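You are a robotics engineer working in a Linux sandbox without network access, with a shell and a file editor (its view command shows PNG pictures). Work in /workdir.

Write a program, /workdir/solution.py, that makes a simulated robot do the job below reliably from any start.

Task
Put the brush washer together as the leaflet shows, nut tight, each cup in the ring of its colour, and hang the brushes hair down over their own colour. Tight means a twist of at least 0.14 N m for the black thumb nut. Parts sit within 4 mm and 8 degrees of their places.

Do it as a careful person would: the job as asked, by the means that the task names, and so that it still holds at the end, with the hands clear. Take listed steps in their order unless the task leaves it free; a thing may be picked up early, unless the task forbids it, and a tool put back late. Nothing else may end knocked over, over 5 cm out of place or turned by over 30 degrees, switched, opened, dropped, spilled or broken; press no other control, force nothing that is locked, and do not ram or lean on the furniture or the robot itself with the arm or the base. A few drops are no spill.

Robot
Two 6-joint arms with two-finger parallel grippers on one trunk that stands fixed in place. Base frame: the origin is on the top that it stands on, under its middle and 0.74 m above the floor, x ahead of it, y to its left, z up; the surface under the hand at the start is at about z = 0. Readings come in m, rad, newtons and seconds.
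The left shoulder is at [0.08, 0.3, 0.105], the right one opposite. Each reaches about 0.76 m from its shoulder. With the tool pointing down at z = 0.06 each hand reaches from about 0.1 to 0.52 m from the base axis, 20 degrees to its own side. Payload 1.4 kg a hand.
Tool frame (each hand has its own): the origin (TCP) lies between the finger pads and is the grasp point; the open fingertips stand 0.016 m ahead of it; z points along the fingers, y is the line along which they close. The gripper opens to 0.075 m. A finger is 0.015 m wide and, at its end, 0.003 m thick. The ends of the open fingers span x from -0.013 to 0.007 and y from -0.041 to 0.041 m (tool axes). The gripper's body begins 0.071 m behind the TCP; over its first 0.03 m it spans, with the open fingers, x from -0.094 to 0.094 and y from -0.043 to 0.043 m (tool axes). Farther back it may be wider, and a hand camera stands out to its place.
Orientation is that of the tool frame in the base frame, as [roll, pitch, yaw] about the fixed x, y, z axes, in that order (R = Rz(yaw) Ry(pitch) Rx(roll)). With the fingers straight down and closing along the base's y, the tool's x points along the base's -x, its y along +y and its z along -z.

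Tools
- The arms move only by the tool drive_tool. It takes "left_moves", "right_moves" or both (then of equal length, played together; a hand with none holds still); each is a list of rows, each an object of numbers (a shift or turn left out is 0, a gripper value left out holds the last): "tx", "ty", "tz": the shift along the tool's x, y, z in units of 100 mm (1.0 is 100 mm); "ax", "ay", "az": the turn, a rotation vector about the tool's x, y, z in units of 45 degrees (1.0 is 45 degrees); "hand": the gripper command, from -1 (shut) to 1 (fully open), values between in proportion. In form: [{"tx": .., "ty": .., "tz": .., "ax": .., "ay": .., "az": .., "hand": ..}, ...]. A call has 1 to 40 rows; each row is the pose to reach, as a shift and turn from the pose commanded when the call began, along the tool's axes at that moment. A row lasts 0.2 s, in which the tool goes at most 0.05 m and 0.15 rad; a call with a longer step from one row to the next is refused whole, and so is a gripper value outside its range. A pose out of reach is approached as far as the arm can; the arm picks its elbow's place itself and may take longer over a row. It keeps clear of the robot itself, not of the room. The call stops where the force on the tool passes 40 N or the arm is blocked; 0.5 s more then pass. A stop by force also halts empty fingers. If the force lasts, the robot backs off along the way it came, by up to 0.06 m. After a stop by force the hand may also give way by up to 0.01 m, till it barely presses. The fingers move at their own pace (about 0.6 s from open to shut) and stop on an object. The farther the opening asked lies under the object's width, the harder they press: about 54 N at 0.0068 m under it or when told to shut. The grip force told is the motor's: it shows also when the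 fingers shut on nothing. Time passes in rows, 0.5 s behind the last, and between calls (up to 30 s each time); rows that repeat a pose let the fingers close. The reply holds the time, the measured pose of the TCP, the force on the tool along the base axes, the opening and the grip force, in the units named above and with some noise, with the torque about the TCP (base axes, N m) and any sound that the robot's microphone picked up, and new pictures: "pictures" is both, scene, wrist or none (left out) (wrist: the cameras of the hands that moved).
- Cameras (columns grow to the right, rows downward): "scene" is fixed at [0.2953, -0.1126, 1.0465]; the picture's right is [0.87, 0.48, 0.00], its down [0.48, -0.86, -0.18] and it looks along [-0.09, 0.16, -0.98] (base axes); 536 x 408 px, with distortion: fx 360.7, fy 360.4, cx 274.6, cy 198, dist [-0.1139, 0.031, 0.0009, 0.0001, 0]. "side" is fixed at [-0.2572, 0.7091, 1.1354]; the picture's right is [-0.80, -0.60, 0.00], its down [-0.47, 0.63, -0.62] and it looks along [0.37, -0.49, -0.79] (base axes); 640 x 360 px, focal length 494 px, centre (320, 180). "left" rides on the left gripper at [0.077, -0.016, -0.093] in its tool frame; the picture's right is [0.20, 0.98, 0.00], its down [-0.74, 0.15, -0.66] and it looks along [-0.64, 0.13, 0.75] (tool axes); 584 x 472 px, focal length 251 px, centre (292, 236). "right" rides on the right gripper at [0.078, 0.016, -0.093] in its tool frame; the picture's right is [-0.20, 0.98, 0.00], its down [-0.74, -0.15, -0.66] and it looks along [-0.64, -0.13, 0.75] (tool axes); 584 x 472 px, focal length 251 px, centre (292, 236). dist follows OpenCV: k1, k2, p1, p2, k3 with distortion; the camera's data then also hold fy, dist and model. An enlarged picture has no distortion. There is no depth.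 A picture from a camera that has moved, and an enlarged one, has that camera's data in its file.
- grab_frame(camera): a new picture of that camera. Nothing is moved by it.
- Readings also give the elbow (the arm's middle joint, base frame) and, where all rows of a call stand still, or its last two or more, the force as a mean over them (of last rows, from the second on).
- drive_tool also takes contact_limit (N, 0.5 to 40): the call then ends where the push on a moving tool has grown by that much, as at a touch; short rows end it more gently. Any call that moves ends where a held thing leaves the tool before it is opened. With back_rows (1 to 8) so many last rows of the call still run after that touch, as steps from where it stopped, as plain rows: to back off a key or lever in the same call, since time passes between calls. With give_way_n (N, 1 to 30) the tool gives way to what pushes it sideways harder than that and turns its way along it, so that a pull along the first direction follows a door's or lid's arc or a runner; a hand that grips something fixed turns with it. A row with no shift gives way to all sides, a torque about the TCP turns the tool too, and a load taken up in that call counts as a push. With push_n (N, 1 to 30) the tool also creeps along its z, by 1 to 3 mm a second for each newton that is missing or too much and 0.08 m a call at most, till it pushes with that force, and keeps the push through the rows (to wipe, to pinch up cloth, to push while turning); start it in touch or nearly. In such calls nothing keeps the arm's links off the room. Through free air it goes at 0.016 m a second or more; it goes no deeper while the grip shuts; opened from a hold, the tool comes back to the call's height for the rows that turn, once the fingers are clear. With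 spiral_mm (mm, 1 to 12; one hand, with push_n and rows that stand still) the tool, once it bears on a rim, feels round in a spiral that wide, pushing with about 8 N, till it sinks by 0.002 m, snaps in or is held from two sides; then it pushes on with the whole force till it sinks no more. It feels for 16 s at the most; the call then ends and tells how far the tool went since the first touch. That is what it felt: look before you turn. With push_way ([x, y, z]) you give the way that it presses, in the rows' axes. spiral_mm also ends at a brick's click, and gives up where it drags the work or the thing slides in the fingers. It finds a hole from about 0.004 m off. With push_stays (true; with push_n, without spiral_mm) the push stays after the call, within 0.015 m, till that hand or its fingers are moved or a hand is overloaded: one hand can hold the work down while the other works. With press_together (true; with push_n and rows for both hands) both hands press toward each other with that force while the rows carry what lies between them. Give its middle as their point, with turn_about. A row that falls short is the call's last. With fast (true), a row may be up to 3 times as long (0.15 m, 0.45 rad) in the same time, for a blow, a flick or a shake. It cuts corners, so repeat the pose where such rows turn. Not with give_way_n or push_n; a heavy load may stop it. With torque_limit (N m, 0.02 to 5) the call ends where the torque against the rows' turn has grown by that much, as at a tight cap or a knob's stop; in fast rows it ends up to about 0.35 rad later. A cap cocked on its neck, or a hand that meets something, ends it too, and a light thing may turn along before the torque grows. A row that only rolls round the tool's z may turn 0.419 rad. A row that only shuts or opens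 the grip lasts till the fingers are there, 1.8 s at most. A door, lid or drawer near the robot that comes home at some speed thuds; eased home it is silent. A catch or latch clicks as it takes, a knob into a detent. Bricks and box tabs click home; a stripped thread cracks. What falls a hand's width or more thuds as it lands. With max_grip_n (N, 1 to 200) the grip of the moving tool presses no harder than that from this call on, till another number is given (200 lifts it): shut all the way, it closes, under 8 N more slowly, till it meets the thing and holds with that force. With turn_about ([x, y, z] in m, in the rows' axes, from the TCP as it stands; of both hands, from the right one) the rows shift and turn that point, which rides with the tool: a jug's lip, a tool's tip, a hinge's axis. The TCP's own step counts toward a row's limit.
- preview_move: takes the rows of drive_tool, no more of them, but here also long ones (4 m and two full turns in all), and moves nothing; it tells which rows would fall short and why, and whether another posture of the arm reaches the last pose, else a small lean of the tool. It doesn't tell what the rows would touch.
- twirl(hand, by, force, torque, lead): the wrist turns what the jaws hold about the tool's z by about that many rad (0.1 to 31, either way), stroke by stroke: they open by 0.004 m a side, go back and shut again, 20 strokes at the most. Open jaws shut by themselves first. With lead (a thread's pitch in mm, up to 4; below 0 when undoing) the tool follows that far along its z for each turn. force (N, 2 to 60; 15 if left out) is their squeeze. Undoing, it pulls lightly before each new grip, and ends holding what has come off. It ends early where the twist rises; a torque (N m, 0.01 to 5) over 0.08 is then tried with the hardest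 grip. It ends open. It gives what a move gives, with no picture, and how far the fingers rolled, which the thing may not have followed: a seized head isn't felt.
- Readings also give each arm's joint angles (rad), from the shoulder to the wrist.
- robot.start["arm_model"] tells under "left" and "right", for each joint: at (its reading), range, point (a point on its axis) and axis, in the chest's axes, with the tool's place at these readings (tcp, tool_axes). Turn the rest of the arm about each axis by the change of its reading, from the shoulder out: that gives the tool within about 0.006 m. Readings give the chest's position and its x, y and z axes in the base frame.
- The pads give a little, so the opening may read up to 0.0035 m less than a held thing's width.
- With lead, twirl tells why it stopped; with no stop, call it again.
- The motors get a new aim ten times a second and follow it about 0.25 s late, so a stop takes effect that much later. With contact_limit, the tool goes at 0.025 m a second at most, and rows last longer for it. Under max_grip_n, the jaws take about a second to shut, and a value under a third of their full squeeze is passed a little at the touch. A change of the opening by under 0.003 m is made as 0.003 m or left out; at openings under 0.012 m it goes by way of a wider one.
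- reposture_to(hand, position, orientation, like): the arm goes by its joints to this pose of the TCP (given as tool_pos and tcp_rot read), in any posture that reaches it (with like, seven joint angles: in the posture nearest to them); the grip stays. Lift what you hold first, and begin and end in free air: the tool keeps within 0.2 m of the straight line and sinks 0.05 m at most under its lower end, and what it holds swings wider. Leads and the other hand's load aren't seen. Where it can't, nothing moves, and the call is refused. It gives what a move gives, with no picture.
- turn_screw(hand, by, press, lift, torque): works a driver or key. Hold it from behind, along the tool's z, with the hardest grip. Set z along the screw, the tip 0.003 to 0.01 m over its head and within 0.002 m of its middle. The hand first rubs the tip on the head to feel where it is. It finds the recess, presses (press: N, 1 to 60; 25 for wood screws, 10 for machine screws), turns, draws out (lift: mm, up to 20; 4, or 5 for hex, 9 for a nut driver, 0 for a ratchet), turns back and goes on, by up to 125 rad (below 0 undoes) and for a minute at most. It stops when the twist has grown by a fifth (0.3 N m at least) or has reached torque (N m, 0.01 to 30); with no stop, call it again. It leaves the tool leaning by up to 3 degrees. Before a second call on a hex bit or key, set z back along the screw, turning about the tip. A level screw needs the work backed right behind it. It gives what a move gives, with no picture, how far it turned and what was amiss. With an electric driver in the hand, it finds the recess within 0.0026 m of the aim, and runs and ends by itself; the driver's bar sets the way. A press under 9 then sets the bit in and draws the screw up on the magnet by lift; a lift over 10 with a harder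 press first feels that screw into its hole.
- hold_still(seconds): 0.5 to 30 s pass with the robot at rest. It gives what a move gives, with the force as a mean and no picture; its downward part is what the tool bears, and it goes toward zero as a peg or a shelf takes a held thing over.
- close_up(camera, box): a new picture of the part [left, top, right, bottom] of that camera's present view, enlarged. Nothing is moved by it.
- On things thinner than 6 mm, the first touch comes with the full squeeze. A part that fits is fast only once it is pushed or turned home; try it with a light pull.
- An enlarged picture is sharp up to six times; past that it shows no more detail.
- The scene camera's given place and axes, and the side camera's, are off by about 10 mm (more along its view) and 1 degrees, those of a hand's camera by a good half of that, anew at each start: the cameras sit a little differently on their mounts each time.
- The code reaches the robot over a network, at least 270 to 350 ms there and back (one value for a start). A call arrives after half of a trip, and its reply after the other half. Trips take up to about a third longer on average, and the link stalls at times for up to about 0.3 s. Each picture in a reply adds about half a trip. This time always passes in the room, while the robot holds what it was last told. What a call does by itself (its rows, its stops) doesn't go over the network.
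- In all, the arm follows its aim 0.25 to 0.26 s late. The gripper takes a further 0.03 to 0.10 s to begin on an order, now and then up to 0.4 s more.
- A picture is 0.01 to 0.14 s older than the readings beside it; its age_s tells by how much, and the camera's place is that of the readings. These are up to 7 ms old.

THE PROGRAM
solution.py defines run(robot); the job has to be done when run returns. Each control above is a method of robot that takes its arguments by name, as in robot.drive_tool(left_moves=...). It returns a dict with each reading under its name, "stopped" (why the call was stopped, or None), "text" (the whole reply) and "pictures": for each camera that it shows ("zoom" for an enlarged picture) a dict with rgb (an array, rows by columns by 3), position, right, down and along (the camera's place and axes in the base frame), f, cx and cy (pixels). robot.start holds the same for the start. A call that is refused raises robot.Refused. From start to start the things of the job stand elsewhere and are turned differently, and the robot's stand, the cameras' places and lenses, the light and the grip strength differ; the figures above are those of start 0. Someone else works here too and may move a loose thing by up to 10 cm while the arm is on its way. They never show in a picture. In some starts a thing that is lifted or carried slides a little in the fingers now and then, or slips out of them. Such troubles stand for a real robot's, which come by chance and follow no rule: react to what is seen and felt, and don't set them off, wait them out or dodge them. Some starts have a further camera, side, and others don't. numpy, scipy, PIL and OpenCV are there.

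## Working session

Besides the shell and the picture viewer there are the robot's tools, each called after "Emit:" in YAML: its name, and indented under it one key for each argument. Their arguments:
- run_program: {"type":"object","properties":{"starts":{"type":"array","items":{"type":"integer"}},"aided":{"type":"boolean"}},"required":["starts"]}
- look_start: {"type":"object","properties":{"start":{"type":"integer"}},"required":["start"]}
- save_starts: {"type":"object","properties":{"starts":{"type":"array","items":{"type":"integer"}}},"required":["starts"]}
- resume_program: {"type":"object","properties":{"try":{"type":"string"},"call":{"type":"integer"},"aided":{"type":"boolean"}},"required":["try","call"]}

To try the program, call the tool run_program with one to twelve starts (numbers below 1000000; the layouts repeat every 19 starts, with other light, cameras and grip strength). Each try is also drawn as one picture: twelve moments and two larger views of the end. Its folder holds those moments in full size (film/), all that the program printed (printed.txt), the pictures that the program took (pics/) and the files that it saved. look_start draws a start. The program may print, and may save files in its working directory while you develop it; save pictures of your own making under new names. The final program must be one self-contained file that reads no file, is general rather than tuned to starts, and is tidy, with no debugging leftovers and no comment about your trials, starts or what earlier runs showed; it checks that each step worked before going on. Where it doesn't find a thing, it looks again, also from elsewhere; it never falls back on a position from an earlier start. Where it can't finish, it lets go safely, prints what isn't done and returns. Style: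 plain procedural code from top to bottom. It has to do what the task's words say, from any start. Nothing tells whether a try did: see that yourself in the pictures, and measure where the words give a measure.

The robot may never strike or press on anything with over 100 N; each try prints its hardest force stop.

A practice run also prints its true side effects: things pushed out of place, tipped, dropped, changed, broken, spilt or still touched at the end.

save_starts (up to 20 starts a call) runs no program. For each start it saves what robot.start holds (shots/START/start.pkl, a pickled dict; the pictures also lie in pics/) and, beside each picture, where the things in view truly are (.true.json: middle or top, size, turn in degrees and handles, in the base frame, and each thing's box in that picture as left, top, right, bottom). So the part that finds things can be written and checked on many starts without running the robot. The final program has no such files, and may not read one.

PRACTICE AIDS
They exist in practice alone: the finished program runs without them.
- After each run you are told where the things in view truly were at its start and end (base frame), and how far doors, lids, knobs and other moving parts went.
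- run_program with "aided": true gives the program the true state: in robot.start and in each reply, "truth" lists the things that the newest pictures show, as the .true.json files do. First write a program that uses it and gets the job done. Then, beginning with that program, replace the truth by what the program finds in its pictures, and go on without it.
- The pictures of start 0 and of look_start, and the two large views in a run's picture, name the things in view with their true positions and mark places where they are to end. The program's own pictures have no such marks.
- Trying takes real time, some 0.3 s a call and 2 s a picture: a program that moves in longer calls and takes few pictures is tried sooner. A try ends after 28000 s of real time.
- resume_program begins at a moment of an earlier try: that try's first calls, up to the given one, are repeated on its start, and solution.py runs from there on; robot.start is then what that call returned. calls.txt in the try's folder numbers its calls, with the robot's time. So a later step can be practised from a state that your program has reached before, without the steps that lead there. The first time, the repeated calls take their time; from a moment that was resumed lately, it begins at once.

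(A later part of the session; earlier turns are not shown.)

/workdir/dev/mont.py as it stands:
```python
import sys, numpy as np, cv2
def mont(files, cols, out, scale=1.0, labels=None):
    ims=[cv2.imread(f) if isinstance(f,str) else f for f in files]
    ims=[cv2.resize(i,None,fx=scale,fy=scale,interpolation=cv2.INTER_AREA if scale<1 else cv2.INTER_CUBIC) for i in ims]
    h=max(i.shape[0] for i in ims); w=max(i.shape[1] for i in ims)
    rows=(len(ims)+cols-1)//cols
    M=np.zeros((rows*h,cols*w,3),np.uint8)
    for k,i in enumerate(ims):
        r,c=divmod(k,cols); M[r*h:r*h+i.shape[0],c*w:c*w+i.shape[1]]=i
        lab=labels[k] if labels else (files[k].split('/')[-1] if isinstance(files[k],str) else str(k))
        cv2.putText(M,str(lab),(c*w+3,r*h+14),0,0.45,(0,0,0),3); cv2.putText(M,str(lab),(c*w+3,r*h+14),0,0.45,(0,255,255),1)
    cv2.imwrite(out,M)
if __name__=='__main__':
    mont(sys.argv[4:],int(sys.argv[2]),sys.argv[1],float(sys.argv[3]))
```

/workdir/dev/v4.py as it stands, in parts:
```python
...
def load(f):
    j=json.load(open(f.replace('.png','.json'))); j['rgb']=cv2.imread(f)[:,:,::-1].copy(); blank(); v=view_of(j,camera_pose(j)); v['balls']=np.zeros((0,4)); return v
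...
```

View /workdir/runs/042_start184/film.png

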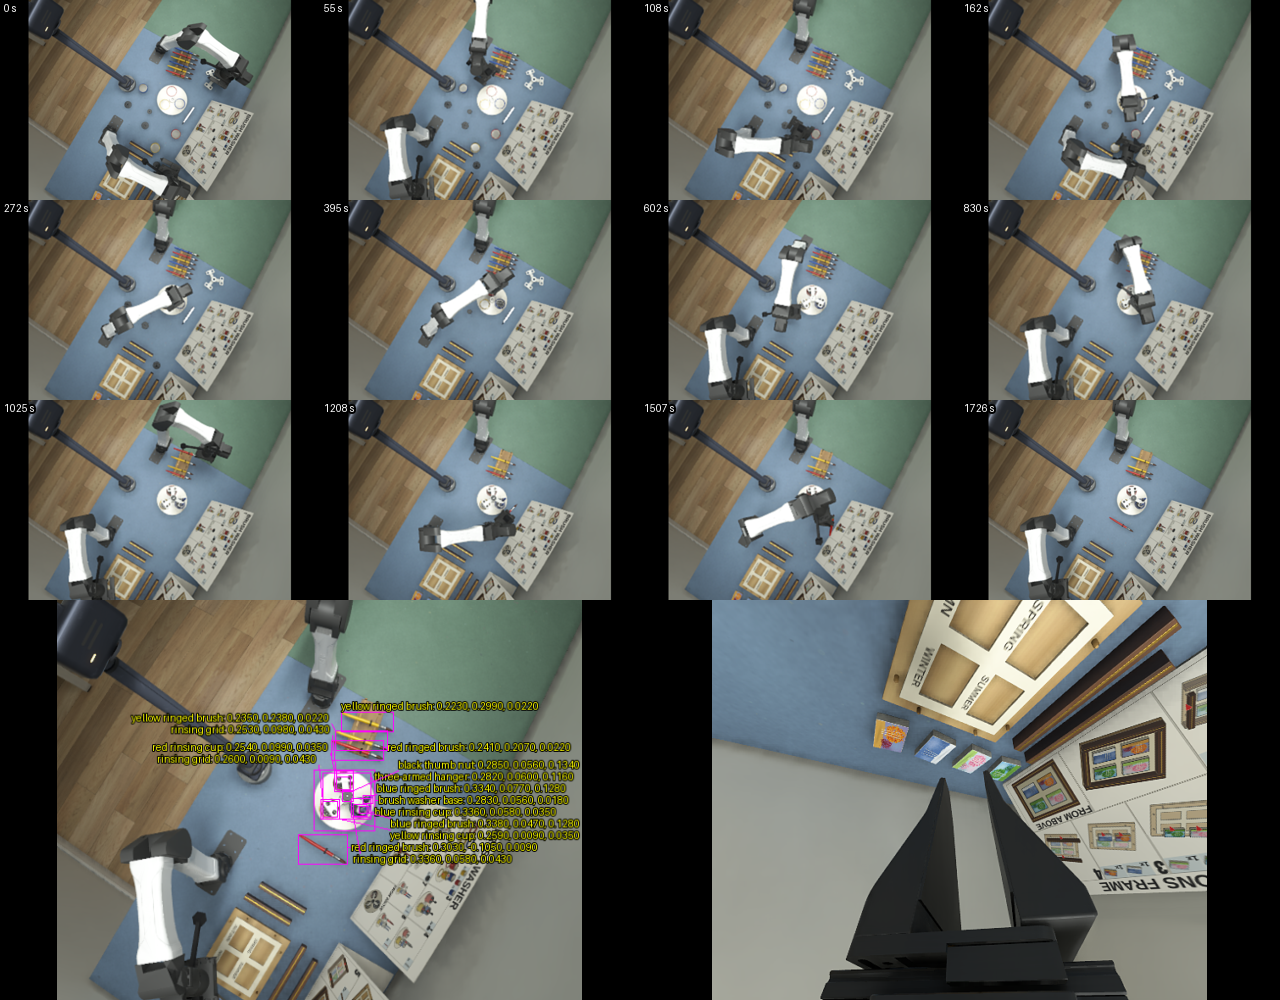

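```bash
cd /workdir; grep -n "" runs/042_start184/calls.txt | sed -n '425,492p' | cut -d: -f2 | awk '{printf "%s:%s:%s  ", $1,$2,$4}'; echo; cd runs/042_start184/pics; for n in 441 444 449 455 459 461 464 473 474 480 485 490 493 495 498 500 504 513 514 519 524 532 538; do python3 - <<EOF
import json; p=json.load(open('${n}_zoom.json')); print('$n', p['position'], round(p['f']), p.get('camera',''), p.get('clock',''))
EOF
done; python3 /workdir/dev/mont.py /tmp/m.png 4 0.6 485_zoom.png 490_zoom.png 493_zoom.png 495_zoom.png 498_zoom.png 500_zoom.png 504_zoom.png 513_zoom.png 514_zoom.png 519_zoom.png 524_zoom.png 532_zoom.png 538_zoom.png 543_zoom.png 551_zoom.png 558_zoom.png
```

```text
425:906.9:close_up  426:908.5:reposture_to  427:914.9:drive_tool  428:917.3:reposture_to  429:922.3:drive_tool  430:922.6:close_up  431:925.1:drive_tool  432:927.0:drive_tool  433:929.0:drive_tool  434:931.3:drive_tool  435:931.6:close_up  436:933.0:reposture_to  437:940.0:drive_tool  438:941.8:reposture_to  439:947.1:drive_tool  440:947.4:close_up  441:949.6:reposture_to  442:952.2:drive_tool  443:952.6:close_up  444:955.1:drive_tool  445:955.4:close_up  446:957.9:reposture_to  447:960.7:drive_tool  448:961.1:close_up  449:963.0:drive_tool  450:963.4:close_up  451:966.1:reposture_to  452:971.3:drive_tool  453:971.7:close_up  454:975.0:drive_tool  455:976.4:drive_tool  456:977.7:drive_tool  457:979.3:drive_tool  458:981.0:drive_tool  459:982.8:drive_tool  460:984.3:drive_tool  461:985.8:drive_tool  462:986.2:close_up  463:987.0:close_up  464:988.4:reposture_to  465:993.6:drive_tool  466:995.6:reposture_to  467:1000.8:drive_tool  468:1001.2:close_up  469:1003.6:drive_tool  470:1005.5:drive_tool  471:1007.7:drive_tool  472:1010.0:drive_tool  473:1010.3:close_up  474:1024.6:reposture_to  475:1034.2:drive_tool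  476:1036.8:drive_tool  477:1038.2:drive_tool  478:1039.7:drive_tool  479:1042.1:drive_tool  480:1042.4:close_up  481:1047.2:reposture_to  482:1057.1:drive_tool  483:1059.3:drive_tool  484:1060.4:reposture_to  485:1064.5:drive_tool  486:1064.8:close_up  487:1069.9:drive_tool  488:1071.8:drive_tool  489:1073.6:drive_tool  490:1075.9:drive_tool  491:1076.2:close_up  492:1077.5:reposture_to  
441 [0.2005, 0.0364, 0.2789] 288  
444 [0.076, 0.1645, 0.1321] 413  
449 [0.0752, 0.1618, 0.1342] 754  
455 [0.3328, -0.2103, 0.2569] 308  
459 [0.0769, -0.0446, 0.2602] 276  
461 [0.0769, -0.0445, 0.2603] 276  
464 [0.3462, -0.2175, 0.2387] 299  
473 [0.3679, 0.1649, 0.3215] 288  
474 [0.3462, -0.2176, 0.2382] 403  
480 [0.0959, 0.428, 0.1577] 335  
485 [0.0953, 0.4287, 0.1579] 356  
490 [0.238, -0.2233, 0.2841] 306  
493 [0.0572, -0.0938, 0.262] 301  
495 [0.0571, -0.0938, 0.2619] 315  
498 [0.2786, -0.1648, 0.2737] 276  
500 [0.2787, -0.1648, 0.2738] 277  
504 [0.119, 0.033, 0.3477] 342  
513 [0.3572, 0.1936, 0.2262] 288  
514 [0.1189, 0.0331, 0.3483] 467  
519 [0.1961, 0.3118, 0.1876] 402  
524 [0.1954, 0.3096, 0.1858] 351  
532 [0.216, -0.1172, 0.1789] 394  
538 [0.0926, -0.0905, 0.1121] 367  
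```

View /tmp/m.png

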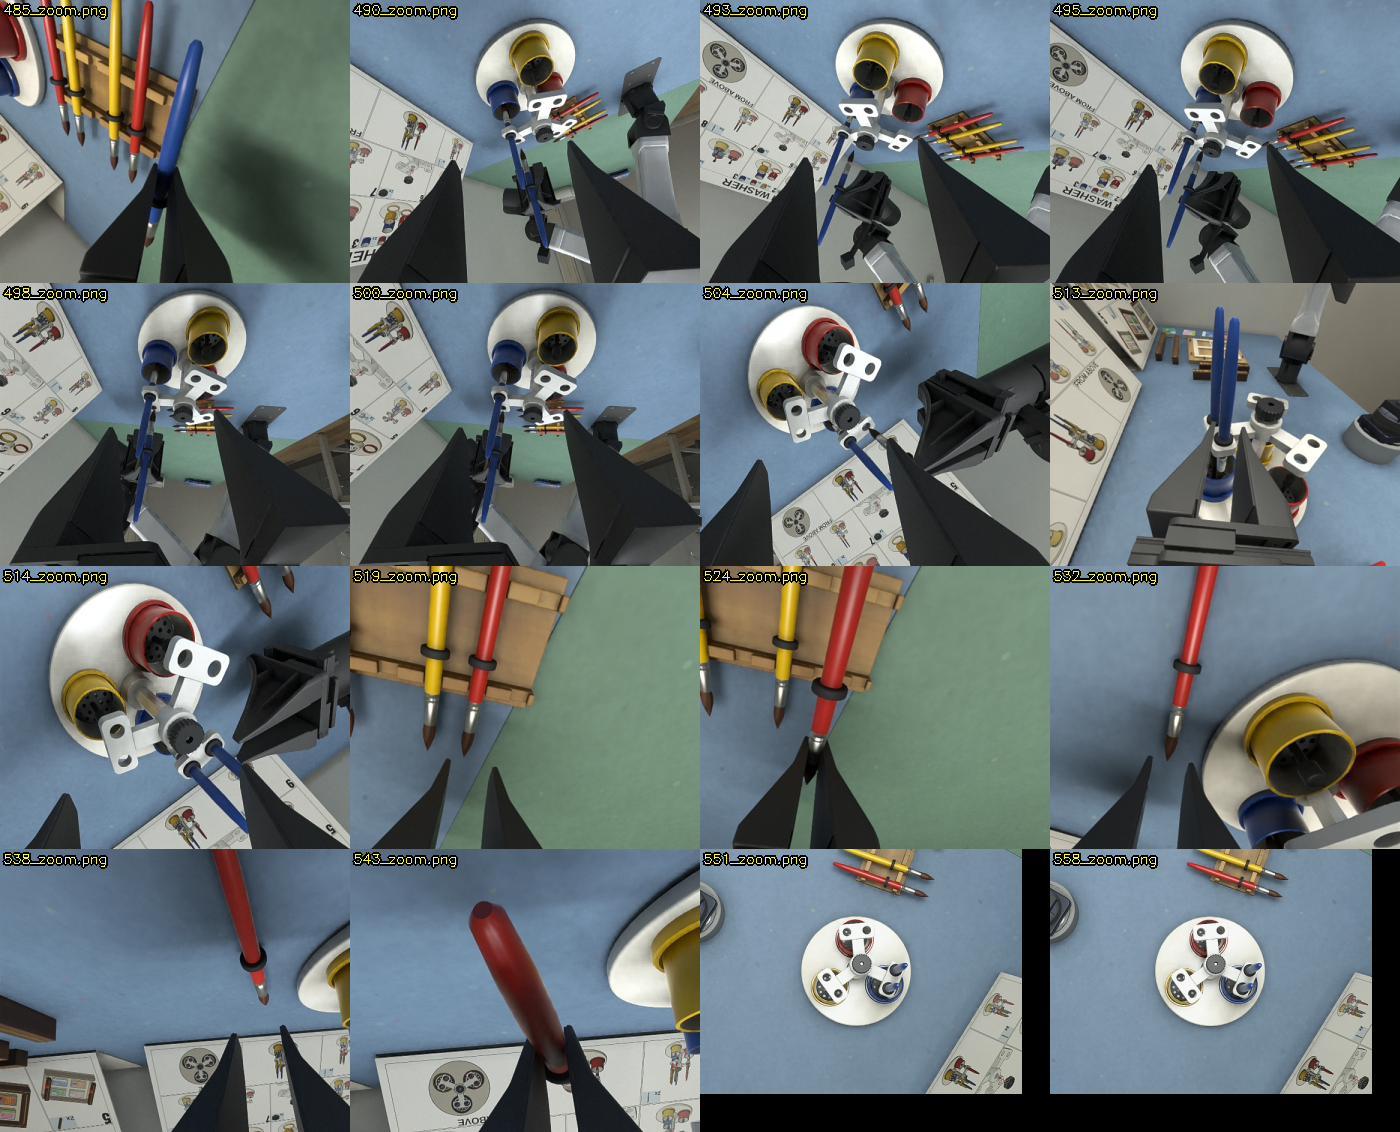

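```bash
cd /workdir; MAXTROUBLE=4 dev/mk.sh 3000 "" ""; cat src/5_plan.py
```

```text
# ---------------------------------------------------------------- grasps

# at: places of the grip on the thing's axis; spare: others, to move it on the table;
# below: how far the fingertips reach under the grip;
# width and open: finger opening on the thing and on the way to it; force: squeeze in N;
# depth: how far the thing goes into its seat; turns: its equal turns about its axis;
# twist: how many degrees it may turn about that axis as the fingers close;
# slack: how many degrees short of a stance it may be let go, to tip into it by itself.
GRIPS = {
    "cup": dict(at=[35], spare=[12], below=11, width=54, open=75, force=14,
                depth=7, turns=24, twist=0, slack=18),
    "grid": dict(at=[47], spare=[], below=8, width=12, open=30, force=45,
                 depth=41, turns=24, twist=0, slack=35),
    "post": dict(at=[80, 68], spare=[45, 15], below=6, width=18.4, open=38, force=45,
                 depth=24, turns=6, twist=8, slack=0),
    "hanger": dict(at=[16.5], spare=[], below=5, width=31.5, open=50, force=35,
                   depth=32, turns=3, twist=3, slack=0),
    "nut": dict(at=[11], spare=[], below=5.5, width=28, open=46, force=25,
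                depth=6, turns=24, twist=0, slack=18),
    "brush": dict(at=[94, 132], spare=[58, 30], below=7, width=10.5, open=24, force=30,
                  depth=71.5, turns=36, twist=0, slack=0),
}
HOVER = 0.065
DETOUR = 0.04  # what a grasp is worth that only serves to set the thing down anew
NUT_SET = frame(p=[0, 0, 0.026])  # the nut over the hanger: set on its stud, and tight
NUT_HOME = frame(p=[0, 0, 0.020])
NUT_PITCH = 0.001
NUT_TWIST = 0.22  # N m


def holding_poses(kind, pose, yaw, tilt, at):
    """Tool poses with these headings and tilts that hold the thing at these places on its axis."""
    R = pointing_down(yaw, tilt)
    points = pose[:3, 3] + at[:, None] * pose[:3, 2]
    below = np.minimum(GRIPS[kind]["below"] * MM, points[:, 2] - 0.002)
    bite = 0.016 - (below - 0.0062 * np.abs(np.sin(tilt))) / np.cos(tilt)
    return frame(R, points - bite[:, None] * R[:, :, 2])


def grasp_poses(kind, pose, to_table):
    """Tool poses that hold the thing where it stands or lies, and how plain each is, from 0 to 1."""
    sizes, usual = GRIPS[kind], stance_of(kind, pose) == LOOKS[kind]["stances"][0]
    yaws = heading(pose[:3, 2]) * (abs(pose[2, 2]) < 0.995) + np.arange(0, 360, 180 if is_lying(pose) else 15) * DEG
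    if kind == "hanger":  # its hub has six flats
        yaws = heading(pose[:3, 0]) + np.arange(6) * 60 * DEG
    tilts = np.arange(-45, 56, 5) if is_lying(pose) or not usual else np.array([0, 8, 16, 24, 32, 40, -12])
    places = sizes["at"] + sizes["spare"] * (to_table or not usual)
    leans = np.arange(-36, 37, 12) if kind == "brush" and is_lying(pose) else [0]
    yaw, tilt, at, lean = grid_of(yaws, tilts * DEG, places, np.multiply(leans, DEG)).T
    poses = pose @ frame(spin(2, lean)) @ np.linalg.inv(pose) @ holding_poses(kind, pose, yaw, tilt, at * MM)
    balls = placed_balls(poses, hand_balls("left", (sizes["width"] + 2) * MM, camera=False))
    along = 0.003 * pose[:3, 2] * (kind == "brush")  # its collar has to stay clear of the fingers
    fits = room_for(balls, solids_of(kind, shifted(pose, along))) > -0.001
    askew = np.abs(poses[:, :3, 1] @ pose[:3, 2])
    plain = 1 - 0.6 * np.abs(lean) - 0.3 * np.abs(tilt) * (not is_lying(pose)) - 2 * askew
    return poses[fits], (plain * np.where(np.isin(at, sizes["at"]) | (not usual), 1, 0.5))[fits]


def approach_ratings(hand, name, poses, narrow):
    """How well the hand can come down on the thing in each pose, and its opening for that.

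    narrow: the fingers are only just open, and may graze what the thing lies against.
    """
    sizes = GRIPS[THINGS[name]["kind"]]
    if narrow:
        return 0.3 * rating(hand, poses, (0, 0.025, HOVER), sizes["width"] * MM, [name]), (sizes["width"] + 9) * MM
    return rating(hand, poses, (0, 0.025, HOVER), sizes["open"] * MM, [name]), sizes["open"] * MM


def rating(hand, poses, rises, opening, without, margin=0.02):
    """How well the hand can work at each pose and at these heights over it; under 0 it cannot."""
    q = np.stack([joints_for(hand, raised(poses, rise)) for rise in rises])
    bent = np.nan_to_num(q[..., 2]).min(0) - STRETCHED
    score = np.minimum((joint_room(q).min(0) - margin) / 0.2, bent / 0.7).clip(max=1)
    for row in q:
        able = np.flatnonzero(score > 0)
        if len(able):
            free = clearances(hand, row[able], opening, without=without, alone=True).min(1)
            score[able] = np.minimum(score[able], 0.1 + free / 0.01)
    able = np.flatnonzero(score > 0)
    score[able] *= np.interp(overhang(hand, poses[able], opening), [-0.025, 0.0], [1, 0.3])
    return score


def overhang(hand, poses, opening):
    """How far the hand's bulk reaches, low over the table, beyond the area of this job; other things may lie there."""
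    balls = placed_balls(poses, hand_balls(hand, opening))
    low = (balls[..., 2] - balls[..., 3] < 0.03) & (length(balls[..., :2] - poses[:, None, :2, 3]) > 0.045)
    return np.where(low, beyond_area(balls) + balls[..., 3], -1).max(-1)


def best_seat_pose(hand, name, seat, grip):
    """Best of the thing's equal turns in which to set it into its seat: (rating, tool pose)."""
    kind = THINGS[name]["kind"]
    sizes = GRIPS[kind]
    poses = seat @ frame(spin(2, np.arange(sizes["turns"]) * 2 * np.pi / sizes["turns"])) @ np.linalg.inv(grip)
    top = sizes["depth"] * MM + 0.008
    score = rating(hand, poses, (0, top / 2, top), (sizes["width"] + 11) * MM, [name])
    if kind in ("post", "brush"):  # better with room to draw the hand back
        back = rating(hand, poses @ frame(p=[0, 0, -0.03]), [0.0], (sizes["width"] + 11) * MM, [name])
        score = np.where(back > 0, score, 0.3 * score)
    to_middle = THINGS["base"]["pose"][:2, 3] - seat[:2, 3]
    score = np.where(score > 0, score + 0.02 * (1 - poses[:, :2, 0] @ to_middle / 0.3), score)
    return score.max() * (kind in ("post", "brush") or grip[2, 2] < -0.73), poses[score.argmax()]


def setting_down(kind, grip, stance, yaws):
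    """For each heading of the tool: its pose to let the held thing go over the origin, and the thing's pose
    at rest; and how far the thing has to drop because the fingers meet the table first."""
    held = np.arctan2(-grip[0, 2], -grip[2, 2])
    tilt = held - np.copysign(stance * DEG, held)
    slack = GRIPS[kind]["slack"] * DEG
    short = tilt - np.clip(tilt - np.clip(tilt, -20 * DEG, 30 * DEG), -slack, slack)
    tools, rests = (frame(pointing_down(yaws, angle)) for angle in (short, tilt))
    tools = shifted(tools, onto_table(kind, tools @ grip))
    balls = placed_balls(tools, hand_balls("left", GRIPS[kind]["width"] * MM, camera=False))
    drop = (0.001 + balls[..., 3] - balls[..., 2]).max().clip(0)
    return shifted(tools, drop * UP), shifted(rests @ grip, onto_table(kind, rests @ grip)), drop


def ways_down(kind, grip):
    """The stances in which the thing, held like this, can be set on the table, each with a rating."""
    ways = []
    for rank, stance in enumerate(LOOKS[kind]["stances"]):
        tool, _, drop = setting_down(kind, grip, stance, 0.0)
        if drop < 0.006 and tool[2, 2] < -0.55:
            ways.append((0.3 ** rank * tool[2, 2] ** 2 * (1 - 100 * drop), stance))
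    return sorted(ways)[::-1]


def within_reach(hand, tool):
    """The pose, or one with the held thing in the same place and the tool tilted until the arm can reach it."""
    grip = ARMS[hand]["grip"]
    point = (tool @ grip)[:3, 3]
    sideways = np.cross(point - SHOULDERS[hand], UP) / length((point - SHOULDERS[hand])[:2])
    for tilt in np.arange(0, 26) * DEG:
        pose = frame(p=point) @ nudge(np.r_[0, 0, 0, tilt * sideways]) @ frame(p=-point) @ tool
        if joint_room(joints_for(hand, pose)) > 0.005:
            return pose
    raise Trouble("the pose is out of reach")


def best_grasp(name, pose, seat):
    """Best way to take a thing from its pose to a seat, or else to the table: (rating, hand, pose in the tool)."""
    kind = THINGS[name]["kind"]
    poses, plain = grasp_poses(kind, pose, seat is None)
    grips = np.linalg.inv(poses) @ pose
    best = (0, None, None)
    for hand in HANDS:
        score = plain * np.max([approach_ratings(hand, name, poses, narrow)[0] for narrow in {False, seat is None}], 0)
        for failed_hand, tool in THINGS[name]["failed"]:
            score[(length(gap(tool, poses) * [8, 8, 8, 1, 1, 1]) < 0.5) & (failed_hand == hand)] *= 0.3
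        tried = set()
        for k in np.argsort(-score):
            if score[k] <= best[0]:
                break
            axis = tuple(grips[k, :3, 2:].round(3).ravel())
            if axis in tried and GRIPS[kind]["turns"] > 6:
                continue
            tried.add(axis)
            if seat is None:
                onward = max([worth for worth, _ in ways_down(kind, grips[k])], default=0)
            else:
                onward = min(1, best_seat_pose(hand, name, seat, grips[k])[0])
            best = max(best, (score[k] * onward, hand, grips[k]), key=lambda item: item[0])
    return best


def best_stroke(pose):
    """The hand and the tool poses for a long clockwise turn round the nut, with little tilt."""
    best = (0, None, None)
    for hand in HANDS:
        for tilt in np.array([0, 5, 10, 16, 24, -8, -16]) * DEG:
            poses = holding_poses("nut", pose, *grid_of(-np.arange(80) * 0.12, tilt, GRIPS["nut"]["at"][0] * MM).T)
            able = rating(hand, poses, [0.0], GRIPS["nut"]["open"] * MM, ["nut"], margin=0.04) > 0
            for run in np.split(np.arange(len(poses)), np.flatnonzero(np.diff(able)) + 1):
                run = run[max(0, len(run) // 2 - 13):][:26]
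                best = max(best, (able[run].sum() * (1 - abs(tilt)), hand, poses[run]), key=lambda item: item[0])
    if best[0] < 4:
        raise Trouble("no hand can turn the nut")
    return best[1:]


def relay_spot(hand, name, seat):
    """Where to set the held thing down so that it can be taken further: (tool pose, the thing's pose at rest)."""
    kind, grip = THINGS[name]["kind"], ARMS[hand]["grip"]
    places = grid_of(np.arange(0.14, 0.5, 0.02), np.arange(-0.15, 0.46, 0.02), [0.0])[:, None]
    best = (0, None, None)
    for worth, stance in ways_down(kind, grip):
        tools, rests = (shifted(poses, places).reshape(-1, 4, 4)
                        for poses in setting_down(kind, grip, stance, np.arange(24) * 15 * DEG)[:2])
        within = beyond_area(placed_balls(rests, np.array(BULK[kind]) * MM)).max(-1) < -0.03
        able = CELL["rng"].permutation(np.flatnonzero(within & (joint_room(joints_for(hand, tools)) > 0.1)))[:1500]
        able = able[room_of(name, rests[able]) > 0.022][:200] if len(able) else able
        scores = rating(hand, tools[able], (0, 0.03, HOVER), (GRIPS[kind]["width"] + 11) * MM, [name])
        for score, k in sorted(zip(scores[scores > 0].round(1), able[scores > 0]), key=lambda item: -item[0])[:40]:
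            if worth * score > best[0]:
                onward = best_grasp(name, rests[k], seat)[0] or 0.03 * best_grasp(name, rests[k], None)[0]
                best = max(best, (worth * score * onward, tools[k], rests[k]), key=lambda item: item[0])
            if best[0] > 0.6 * worth * score:
                break
    if best[1] is None:
        raise Trouble(f"there is no place to lay the {name} down")
    dev_note("relay", name, best[0], best[2][:3, 3] / MM, best[2][:3, 2])  #DEV
    return best[1:]
```

Emit:
run_program:
  starts: [184,182]
  aided: true

```text
start 184: the program ran to its end; ended at 1393 s after 636 calls; force stops 0; side effects: none; picture: runs/043_start184/film.png
truly, at the start (base frame, m): brush washer base middle [0.283, 0.056, 0.018], turned -86.0 degrees; blue rinsing cup middle [0.099, 0.026, 0.023], turned -92.0 degrees; rinsing grid middle [0.067, -0.106, 0.027], turned -157.0 degrees; blue ringed brush middle [0.229, 0.269, 0.022], turned -79.0 degrees; blue ringed brush middle [0.211, 0.361, 0.022], turned -79.0 degrees; red rinsing cup middle [0.403, -0.107, 0.023], turned 17.0 degrees; rinsing grid middle [0.222, -0.16, 0.027], turned 41.0 degrees; red ringed brush middle [0.241, 0.209, 0.022], turned -79.0 degrees; red ringed brush middle [0.217, 0.33, 0.022], turned -79.0 degrees; yellow rinsing cup middle [0.341, -0.237, 0.023], turned -180.0 degrees; rinsing grid middle [0.403, -0.328, 0.027], turned -102.0 degrees; yellow ringed brush middle [0.235, 0.239, 0.022], turned -79.0 degrees; yellow ringed brush middle [0.223, 0.3, 0.022], turned -79.0 degrees; hexagonal post middle [0.415, 0.023, 0.008], turned 86.0 degrees; three-armed hanger middle [0.44, 0.291, 0.01], turned 172.0 degrees; black thumb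 nut middle [0.202, -0.074, 0.008], turned 98.0 degrees
truly, at the end (base frame, m): brush washer base middle [0.283, 0.056, 0.018], turned -86.0 degrees; blue rinsing cup middle [0.334, 0.058, 0.035], turned 63.0 degrees; rinsing grid middle [0.258, 0.01, 0.043], turned 178.0 degrees; blue ringed brush middle [0.336, 0.043, 0.129], turned 2.0 degrees; blue ringed brush middle [0.335, 0.073, 0.129], turned -58.0 degrees; red rinsing cup middle [0.254, 0.099, 0.035], turned -158.0 degrees; rinsing grid middle [0.255, 0.099, 0.043], turned -14.0 degrees; red ringed brush middle [0.243, 0.092, 0.129], turned 86.0 degrees; red ringed brush middle [0.268, 0.109, 0.129], turned 92.0 degrees; yellow rinsing cup middle [0.259, 0.009, 0.035], turned 125.0 degrees; rinsing grid middle [0.334, 0.058, 0.043], turned 38.0 degrees; yellow ringed brush middle [0.245, 0.018, 0.129], turned 93.0 degrees; yellow ringed brush middle [0.272, 0.002, 0.129], turned 93.0 degrees; hexagonal post middle [0.283, 0.056, 0.075], turned -27.0 degrees; three-armed hanger middle [0.281, 0.06, 0.116], turned 31.0 degrees; black thumb nut middle [0.283, 0.056, 0.134], turned 31.0 degrees
All done.

start 182: the program ran to its end; ended at 1361 s after 656 calls; force stops 0; side effects: none; picture: runs/043_start182/film.png
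truly, at the start (base frame, m): brush washer base middle [0.253, 0.104, 0.018], turned -88.0 degrees; blue rinsing cup middle [0.307, -0.053, 0.023], turned 82.0 degrees; rinsing grid middle [0.387, -0.095, 0.027], turned 109.0 degrees; blue ringed brush middle [0.267, 0.304, 0.022], turned -77.0 degrees; blue ringed brush middle [0.245, 0.395, 0.022], turned -77.0 degrees; red rinsing cup middle [0.343, -0.183, 0.023], turned 81.0 degrees; rinsing grid middle [0.416, -0.003, 0.027], turned 13.0 degrees; red ringed brush middle [0.281, 0.244, 0.022], turned -77.0 degrees; red ringed brush middle [0.252, 0.365, 0.022], turned -77.0 degrees; yellow rinsing cup middle [0.124, -0.1, 0.023], turned -177.0 degrees; rinsing grid middle [0.472, -0.195, 0.027], turned -150.0 degrees; yellow ringed brush middle [0.274, 0.274, 0.022], turned -77.0 degrees; yellow ringed brush middle [0.259, 0.334, 0.022], turned -77.0 degrees; hexagonal post middle [0.467, 0.139, 0.008], turned 115.0 degrees; three-armed hanger middle [0.559, 0.394, 0.01], turned -119.0 degrees; black thumb nut middle [0.461, -0.084, 0.008], turned -4.0 degrees
truly, at the end (base frame, m): brush washer base middle [0.253, 0.104, 0.018], turned -88.0 degrees; blue rinsing cup middle [0.304, 0.106, 0.035], turned 100.0 degrees; rinsing grid middle [0.227, 0.059, 0.043], turned 79.0 degrees; blue ringed brush middle [0.306, 0.093, 0.129], turned -2.0 degrees; blue ringed brush middle [0.303, 0.122, 0.129], turned 3.0 degrees; red rinsing cup middle [0.225, 0.148, 0.035], turned 53.0 degrees; rinsing grid middle [0.223, 0.148, 0.043], turned 14.0 degrees; red ringed brush middle [0.236, 0.155, 0.129], turned 9.0 degrees; red ringed brush middle [0.211, 0.139, 0.129], turned -31.0 degrees; yellow rinsing cup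 middle [0.228, 0.058, 0.035], turned -129.0 degrees; rinsing grid middle [0.304, 0.107, 0.043], turned -72.0 degrees; yellow ringed brush middle [0.243, 0.052, 0.129], turned 92.0 degrees; yellow ringed brush middle [0.259, 0.34, 0.022], turned -78.0 degrees; hexagonal post middle [0.253, 0.104, 0.075], turned -88.0 degrees; three-armed hanger middle [0.251, 0.1, 0.116], turned 154.0 degrees; black thumb nut middle [0.253, 0.104, 0.134], turned -8.0 degrees
Trying to fit in the yellow cup: the yellow cup has slipped out of the fingers.
Trying to fit in the grid for the yellow cup: the fingers have not got the grid for the yellow cup.
Trying to fit in the grid for the yellow cup: the grid for the yellow cup is not where it was.
Trying to fit in the second red brush: the fingers met something on their way down to the second red brush.
Trying to fit in the second yellow brush: the fingers met something on their way down to the second yellow brush.
END too many troubles
```

```bash
cd /workdir; cp /tmp/solution_clean_042.py solution.py; grep -n "watcher\|MARK fit in the .* brush\|gripped .* brush" runs/043_start184/log.txt | tail -32 | cut -c1-130; echo; cat runs/039_*/log.txt runs/041_*/log.txt runs/043_*/log.txt | grep "watcher " | awk '{print $(NF-1), $NF}' | sort -k2 -g | head -40 | tr '\n' ';'; echo; grep -n "brush" runs/043_start182/log.txt | grep "seen\|TROUBLE\|gripped" | cut -c1-170
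```

```text
261:[405 849s cpu52] watcher 150 0.78
268:[410 859s cpu54] watcher 157 0.77
280:[423 882s cpu55] MARK fit in the second blue brush
282:[431 902s cpu55] gripped second blue brush left 10.10 [ 0.6  0.2  1.1 -0.  -0.1  0.1] tilt/lean [ -7.6 -36. ]
286:[435 915s cpu56] watcher 149 0.62
288:[438 922s cpu57] watcher 150 0.59
294:[443 931s cpu58] watcher 153 0.76
300:[452 946s cpu60] watcher 160 0.73
311:[465 967s cpu62] MARK fit in the first red brush
313:[473 988s cpu63] gripped first red brush left 9.40 [ 1.5  1.   1.8 -0.2  0.4 -0.5] tilt/lean [ 0. -0.]
320:[482 1020s cpu80] MARK fit in the first red brush
323:[488 1037s cpu83] gripped first red brush left 9.90 [ 0.7 -1.1  0.9  0.2  0.2 -0.2] tilt/lean [-44.7  -0. ]
327:[493 1051s cpu85] watcher 156 0.55
329:[496 1060s cpu85] watcher 154 0.45
335:[501 1068s cpu87] watcher 153 0.53
346:[514 1089s cpu88] MARK fit in the second red brush
349:[522 1114s cpu89] gripped second red brush left 10.10 [ 1.3  1.2  1.7 -0.4  0.3  0.7] tilt/lean [-24.7  -0. ]
353:[527 1131s cpu90] watcher 170 0.65
355:[530 1139s cpu91] watcher 157 0.60
361:[535 1148s cpu94] watcher 156 0.71
372:[548 1170s cpu95] MARK fit in the first yellow brush
375:[557 1199s cpu96] gripped first yellow brush left 10.30 [ 2.   1.9  1.4 -0.4  0.4  0.2] tilt/lean [ 5.4 12. ]
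383:[566 1230s cpu109] MARK fit in the first yellow brush
386:[572 1246s cpu112] gripped first yellow brush left 10.00 [ 2.2  0.2  0.5  0.2  0.3 -0.3] tilt/lean [-45.3  -0. ]
390:[576 1259s cpu113] watcher 50 0.51
392:[579 1265s cpu113] watcher 37 0.53
398:[584 1273s cpu114] watcher 46 0.61
409:[597 1292s cpu116] MARK fit in the second yellow brush
412:[605 1317s cpu117] gripped second yellow brush left 10.10 [ 0.4  2.2  1.5 -0.4  0.3  0.3] tilt/lean [-25.  -0.]
416:[610 1334s cpu118] watcher 54 0.60
418:[613 1342s cpu118] watcher 68 0.49
424:[618 1349s cpu119] watcher 58 0.60

0 0.00;0 0.00;0 0.00;0 0.00;0 0.00;0 0.00;0 0.00;0 0.00;0 0.00;0 0.00;0 0.00;0 0.00;0 0.00;0 0.00;0 0.00;0 0.00;0 0.00;0 0.00;0 0.00;0 0.00;0 0.00;0 0.00;0 0.00;0 0.00;0 0.00;0 0.00;0 0.00;0 0.00;0 0.00;0 0.00;0 0.00;0 0.00;0 0.00;0 0.00;0 0.00;0 0.00;0 0.00;0 0.00;0 0.00;0 0.00;
285:[466 936s cpu66] seen first blue brush 0.91 moved [-1.3  4.2 -1.5] [ 0.  -0.2  0. ] err[ 1.4  3.  -2.2] tilt90
286:[469 942s cpu66] gripped first blue brush left 9.90 [1.5 0.1 0.9 0.3 0.7 0.1] tilt/lean [-30.   0.]
311:[499 1005s cpu71] seen second blue brush 0.90 moved [-2.4  6.2 -2.7] [-0.1  0.   0. ] err[ 1.8  3.1 -3.7] tilt90
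312:[502 1011s cpu71] gripped second blue brush left 10.10 [ 1.7 -1.4  2.   0.5  0.3  0.1] tilt/lean [-15.1   0. ]
343:[537 1091s cpu81] seen first red brush 0.85 moved [-0.3  3.8 -1.6] [-0.1  0.2  0. ] err[ 2.7  0.6 -2.6] tilt90
344:[540 1098s cpu81] gripped first red brush left 10.10 [ 2.   2.   2.  -0.3  0.3  0.3] tilt/lean [-25.1   0. ]
375:[575 1176s cpu89] seen second red brush 0.92 moved [-4.1  5.8 -0.9] [ 0.3  0.4 -0. ] err[-0.1  0.9 -1.3] tilt90
377:[578 1183s cpu89] TROUBLE second red brush the fingers met something on their way down to the second red brush
380:[581 1189s cpu90] seen second red brush 0.90 moved [-1.6 -0.1 -0.2] [ 0.1 -0.3  0. ] err[-1.6  0.5 -1.4] tilt90
381:[584 1195s cpu90] gripped second red brush left 10.10 [ 1.2 -0.9  0.2 -0.1  0.1 -0.1] tilt/lean [-11.9 -36. ]
406:[614 1266s cpu98] seen first yellow brush 0.94 moved [ 2.7  6.2 -3.7] [-0.7  0.4  0. ] err[ 5.9  2.6 -5.7] tilt90
407:[617 1273s cpu98] gripped first yellow brush left 10.40 [ 1.1 -0.   0.3 -0.2  0.3  0.1] tilt/lean [-30.7   0. ]
439:[653 1354s cpu105] seen second yellow brush 0.90 moved [-1.7  7.5 -1.9] [ 0.3  0.8 -0. ] err[ 2.   1.9 -2.3] tilt90
441:[656 1360s cpu105] TROUBLE second yellow brush the fingers met something on their way down to the second yellow brush
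```

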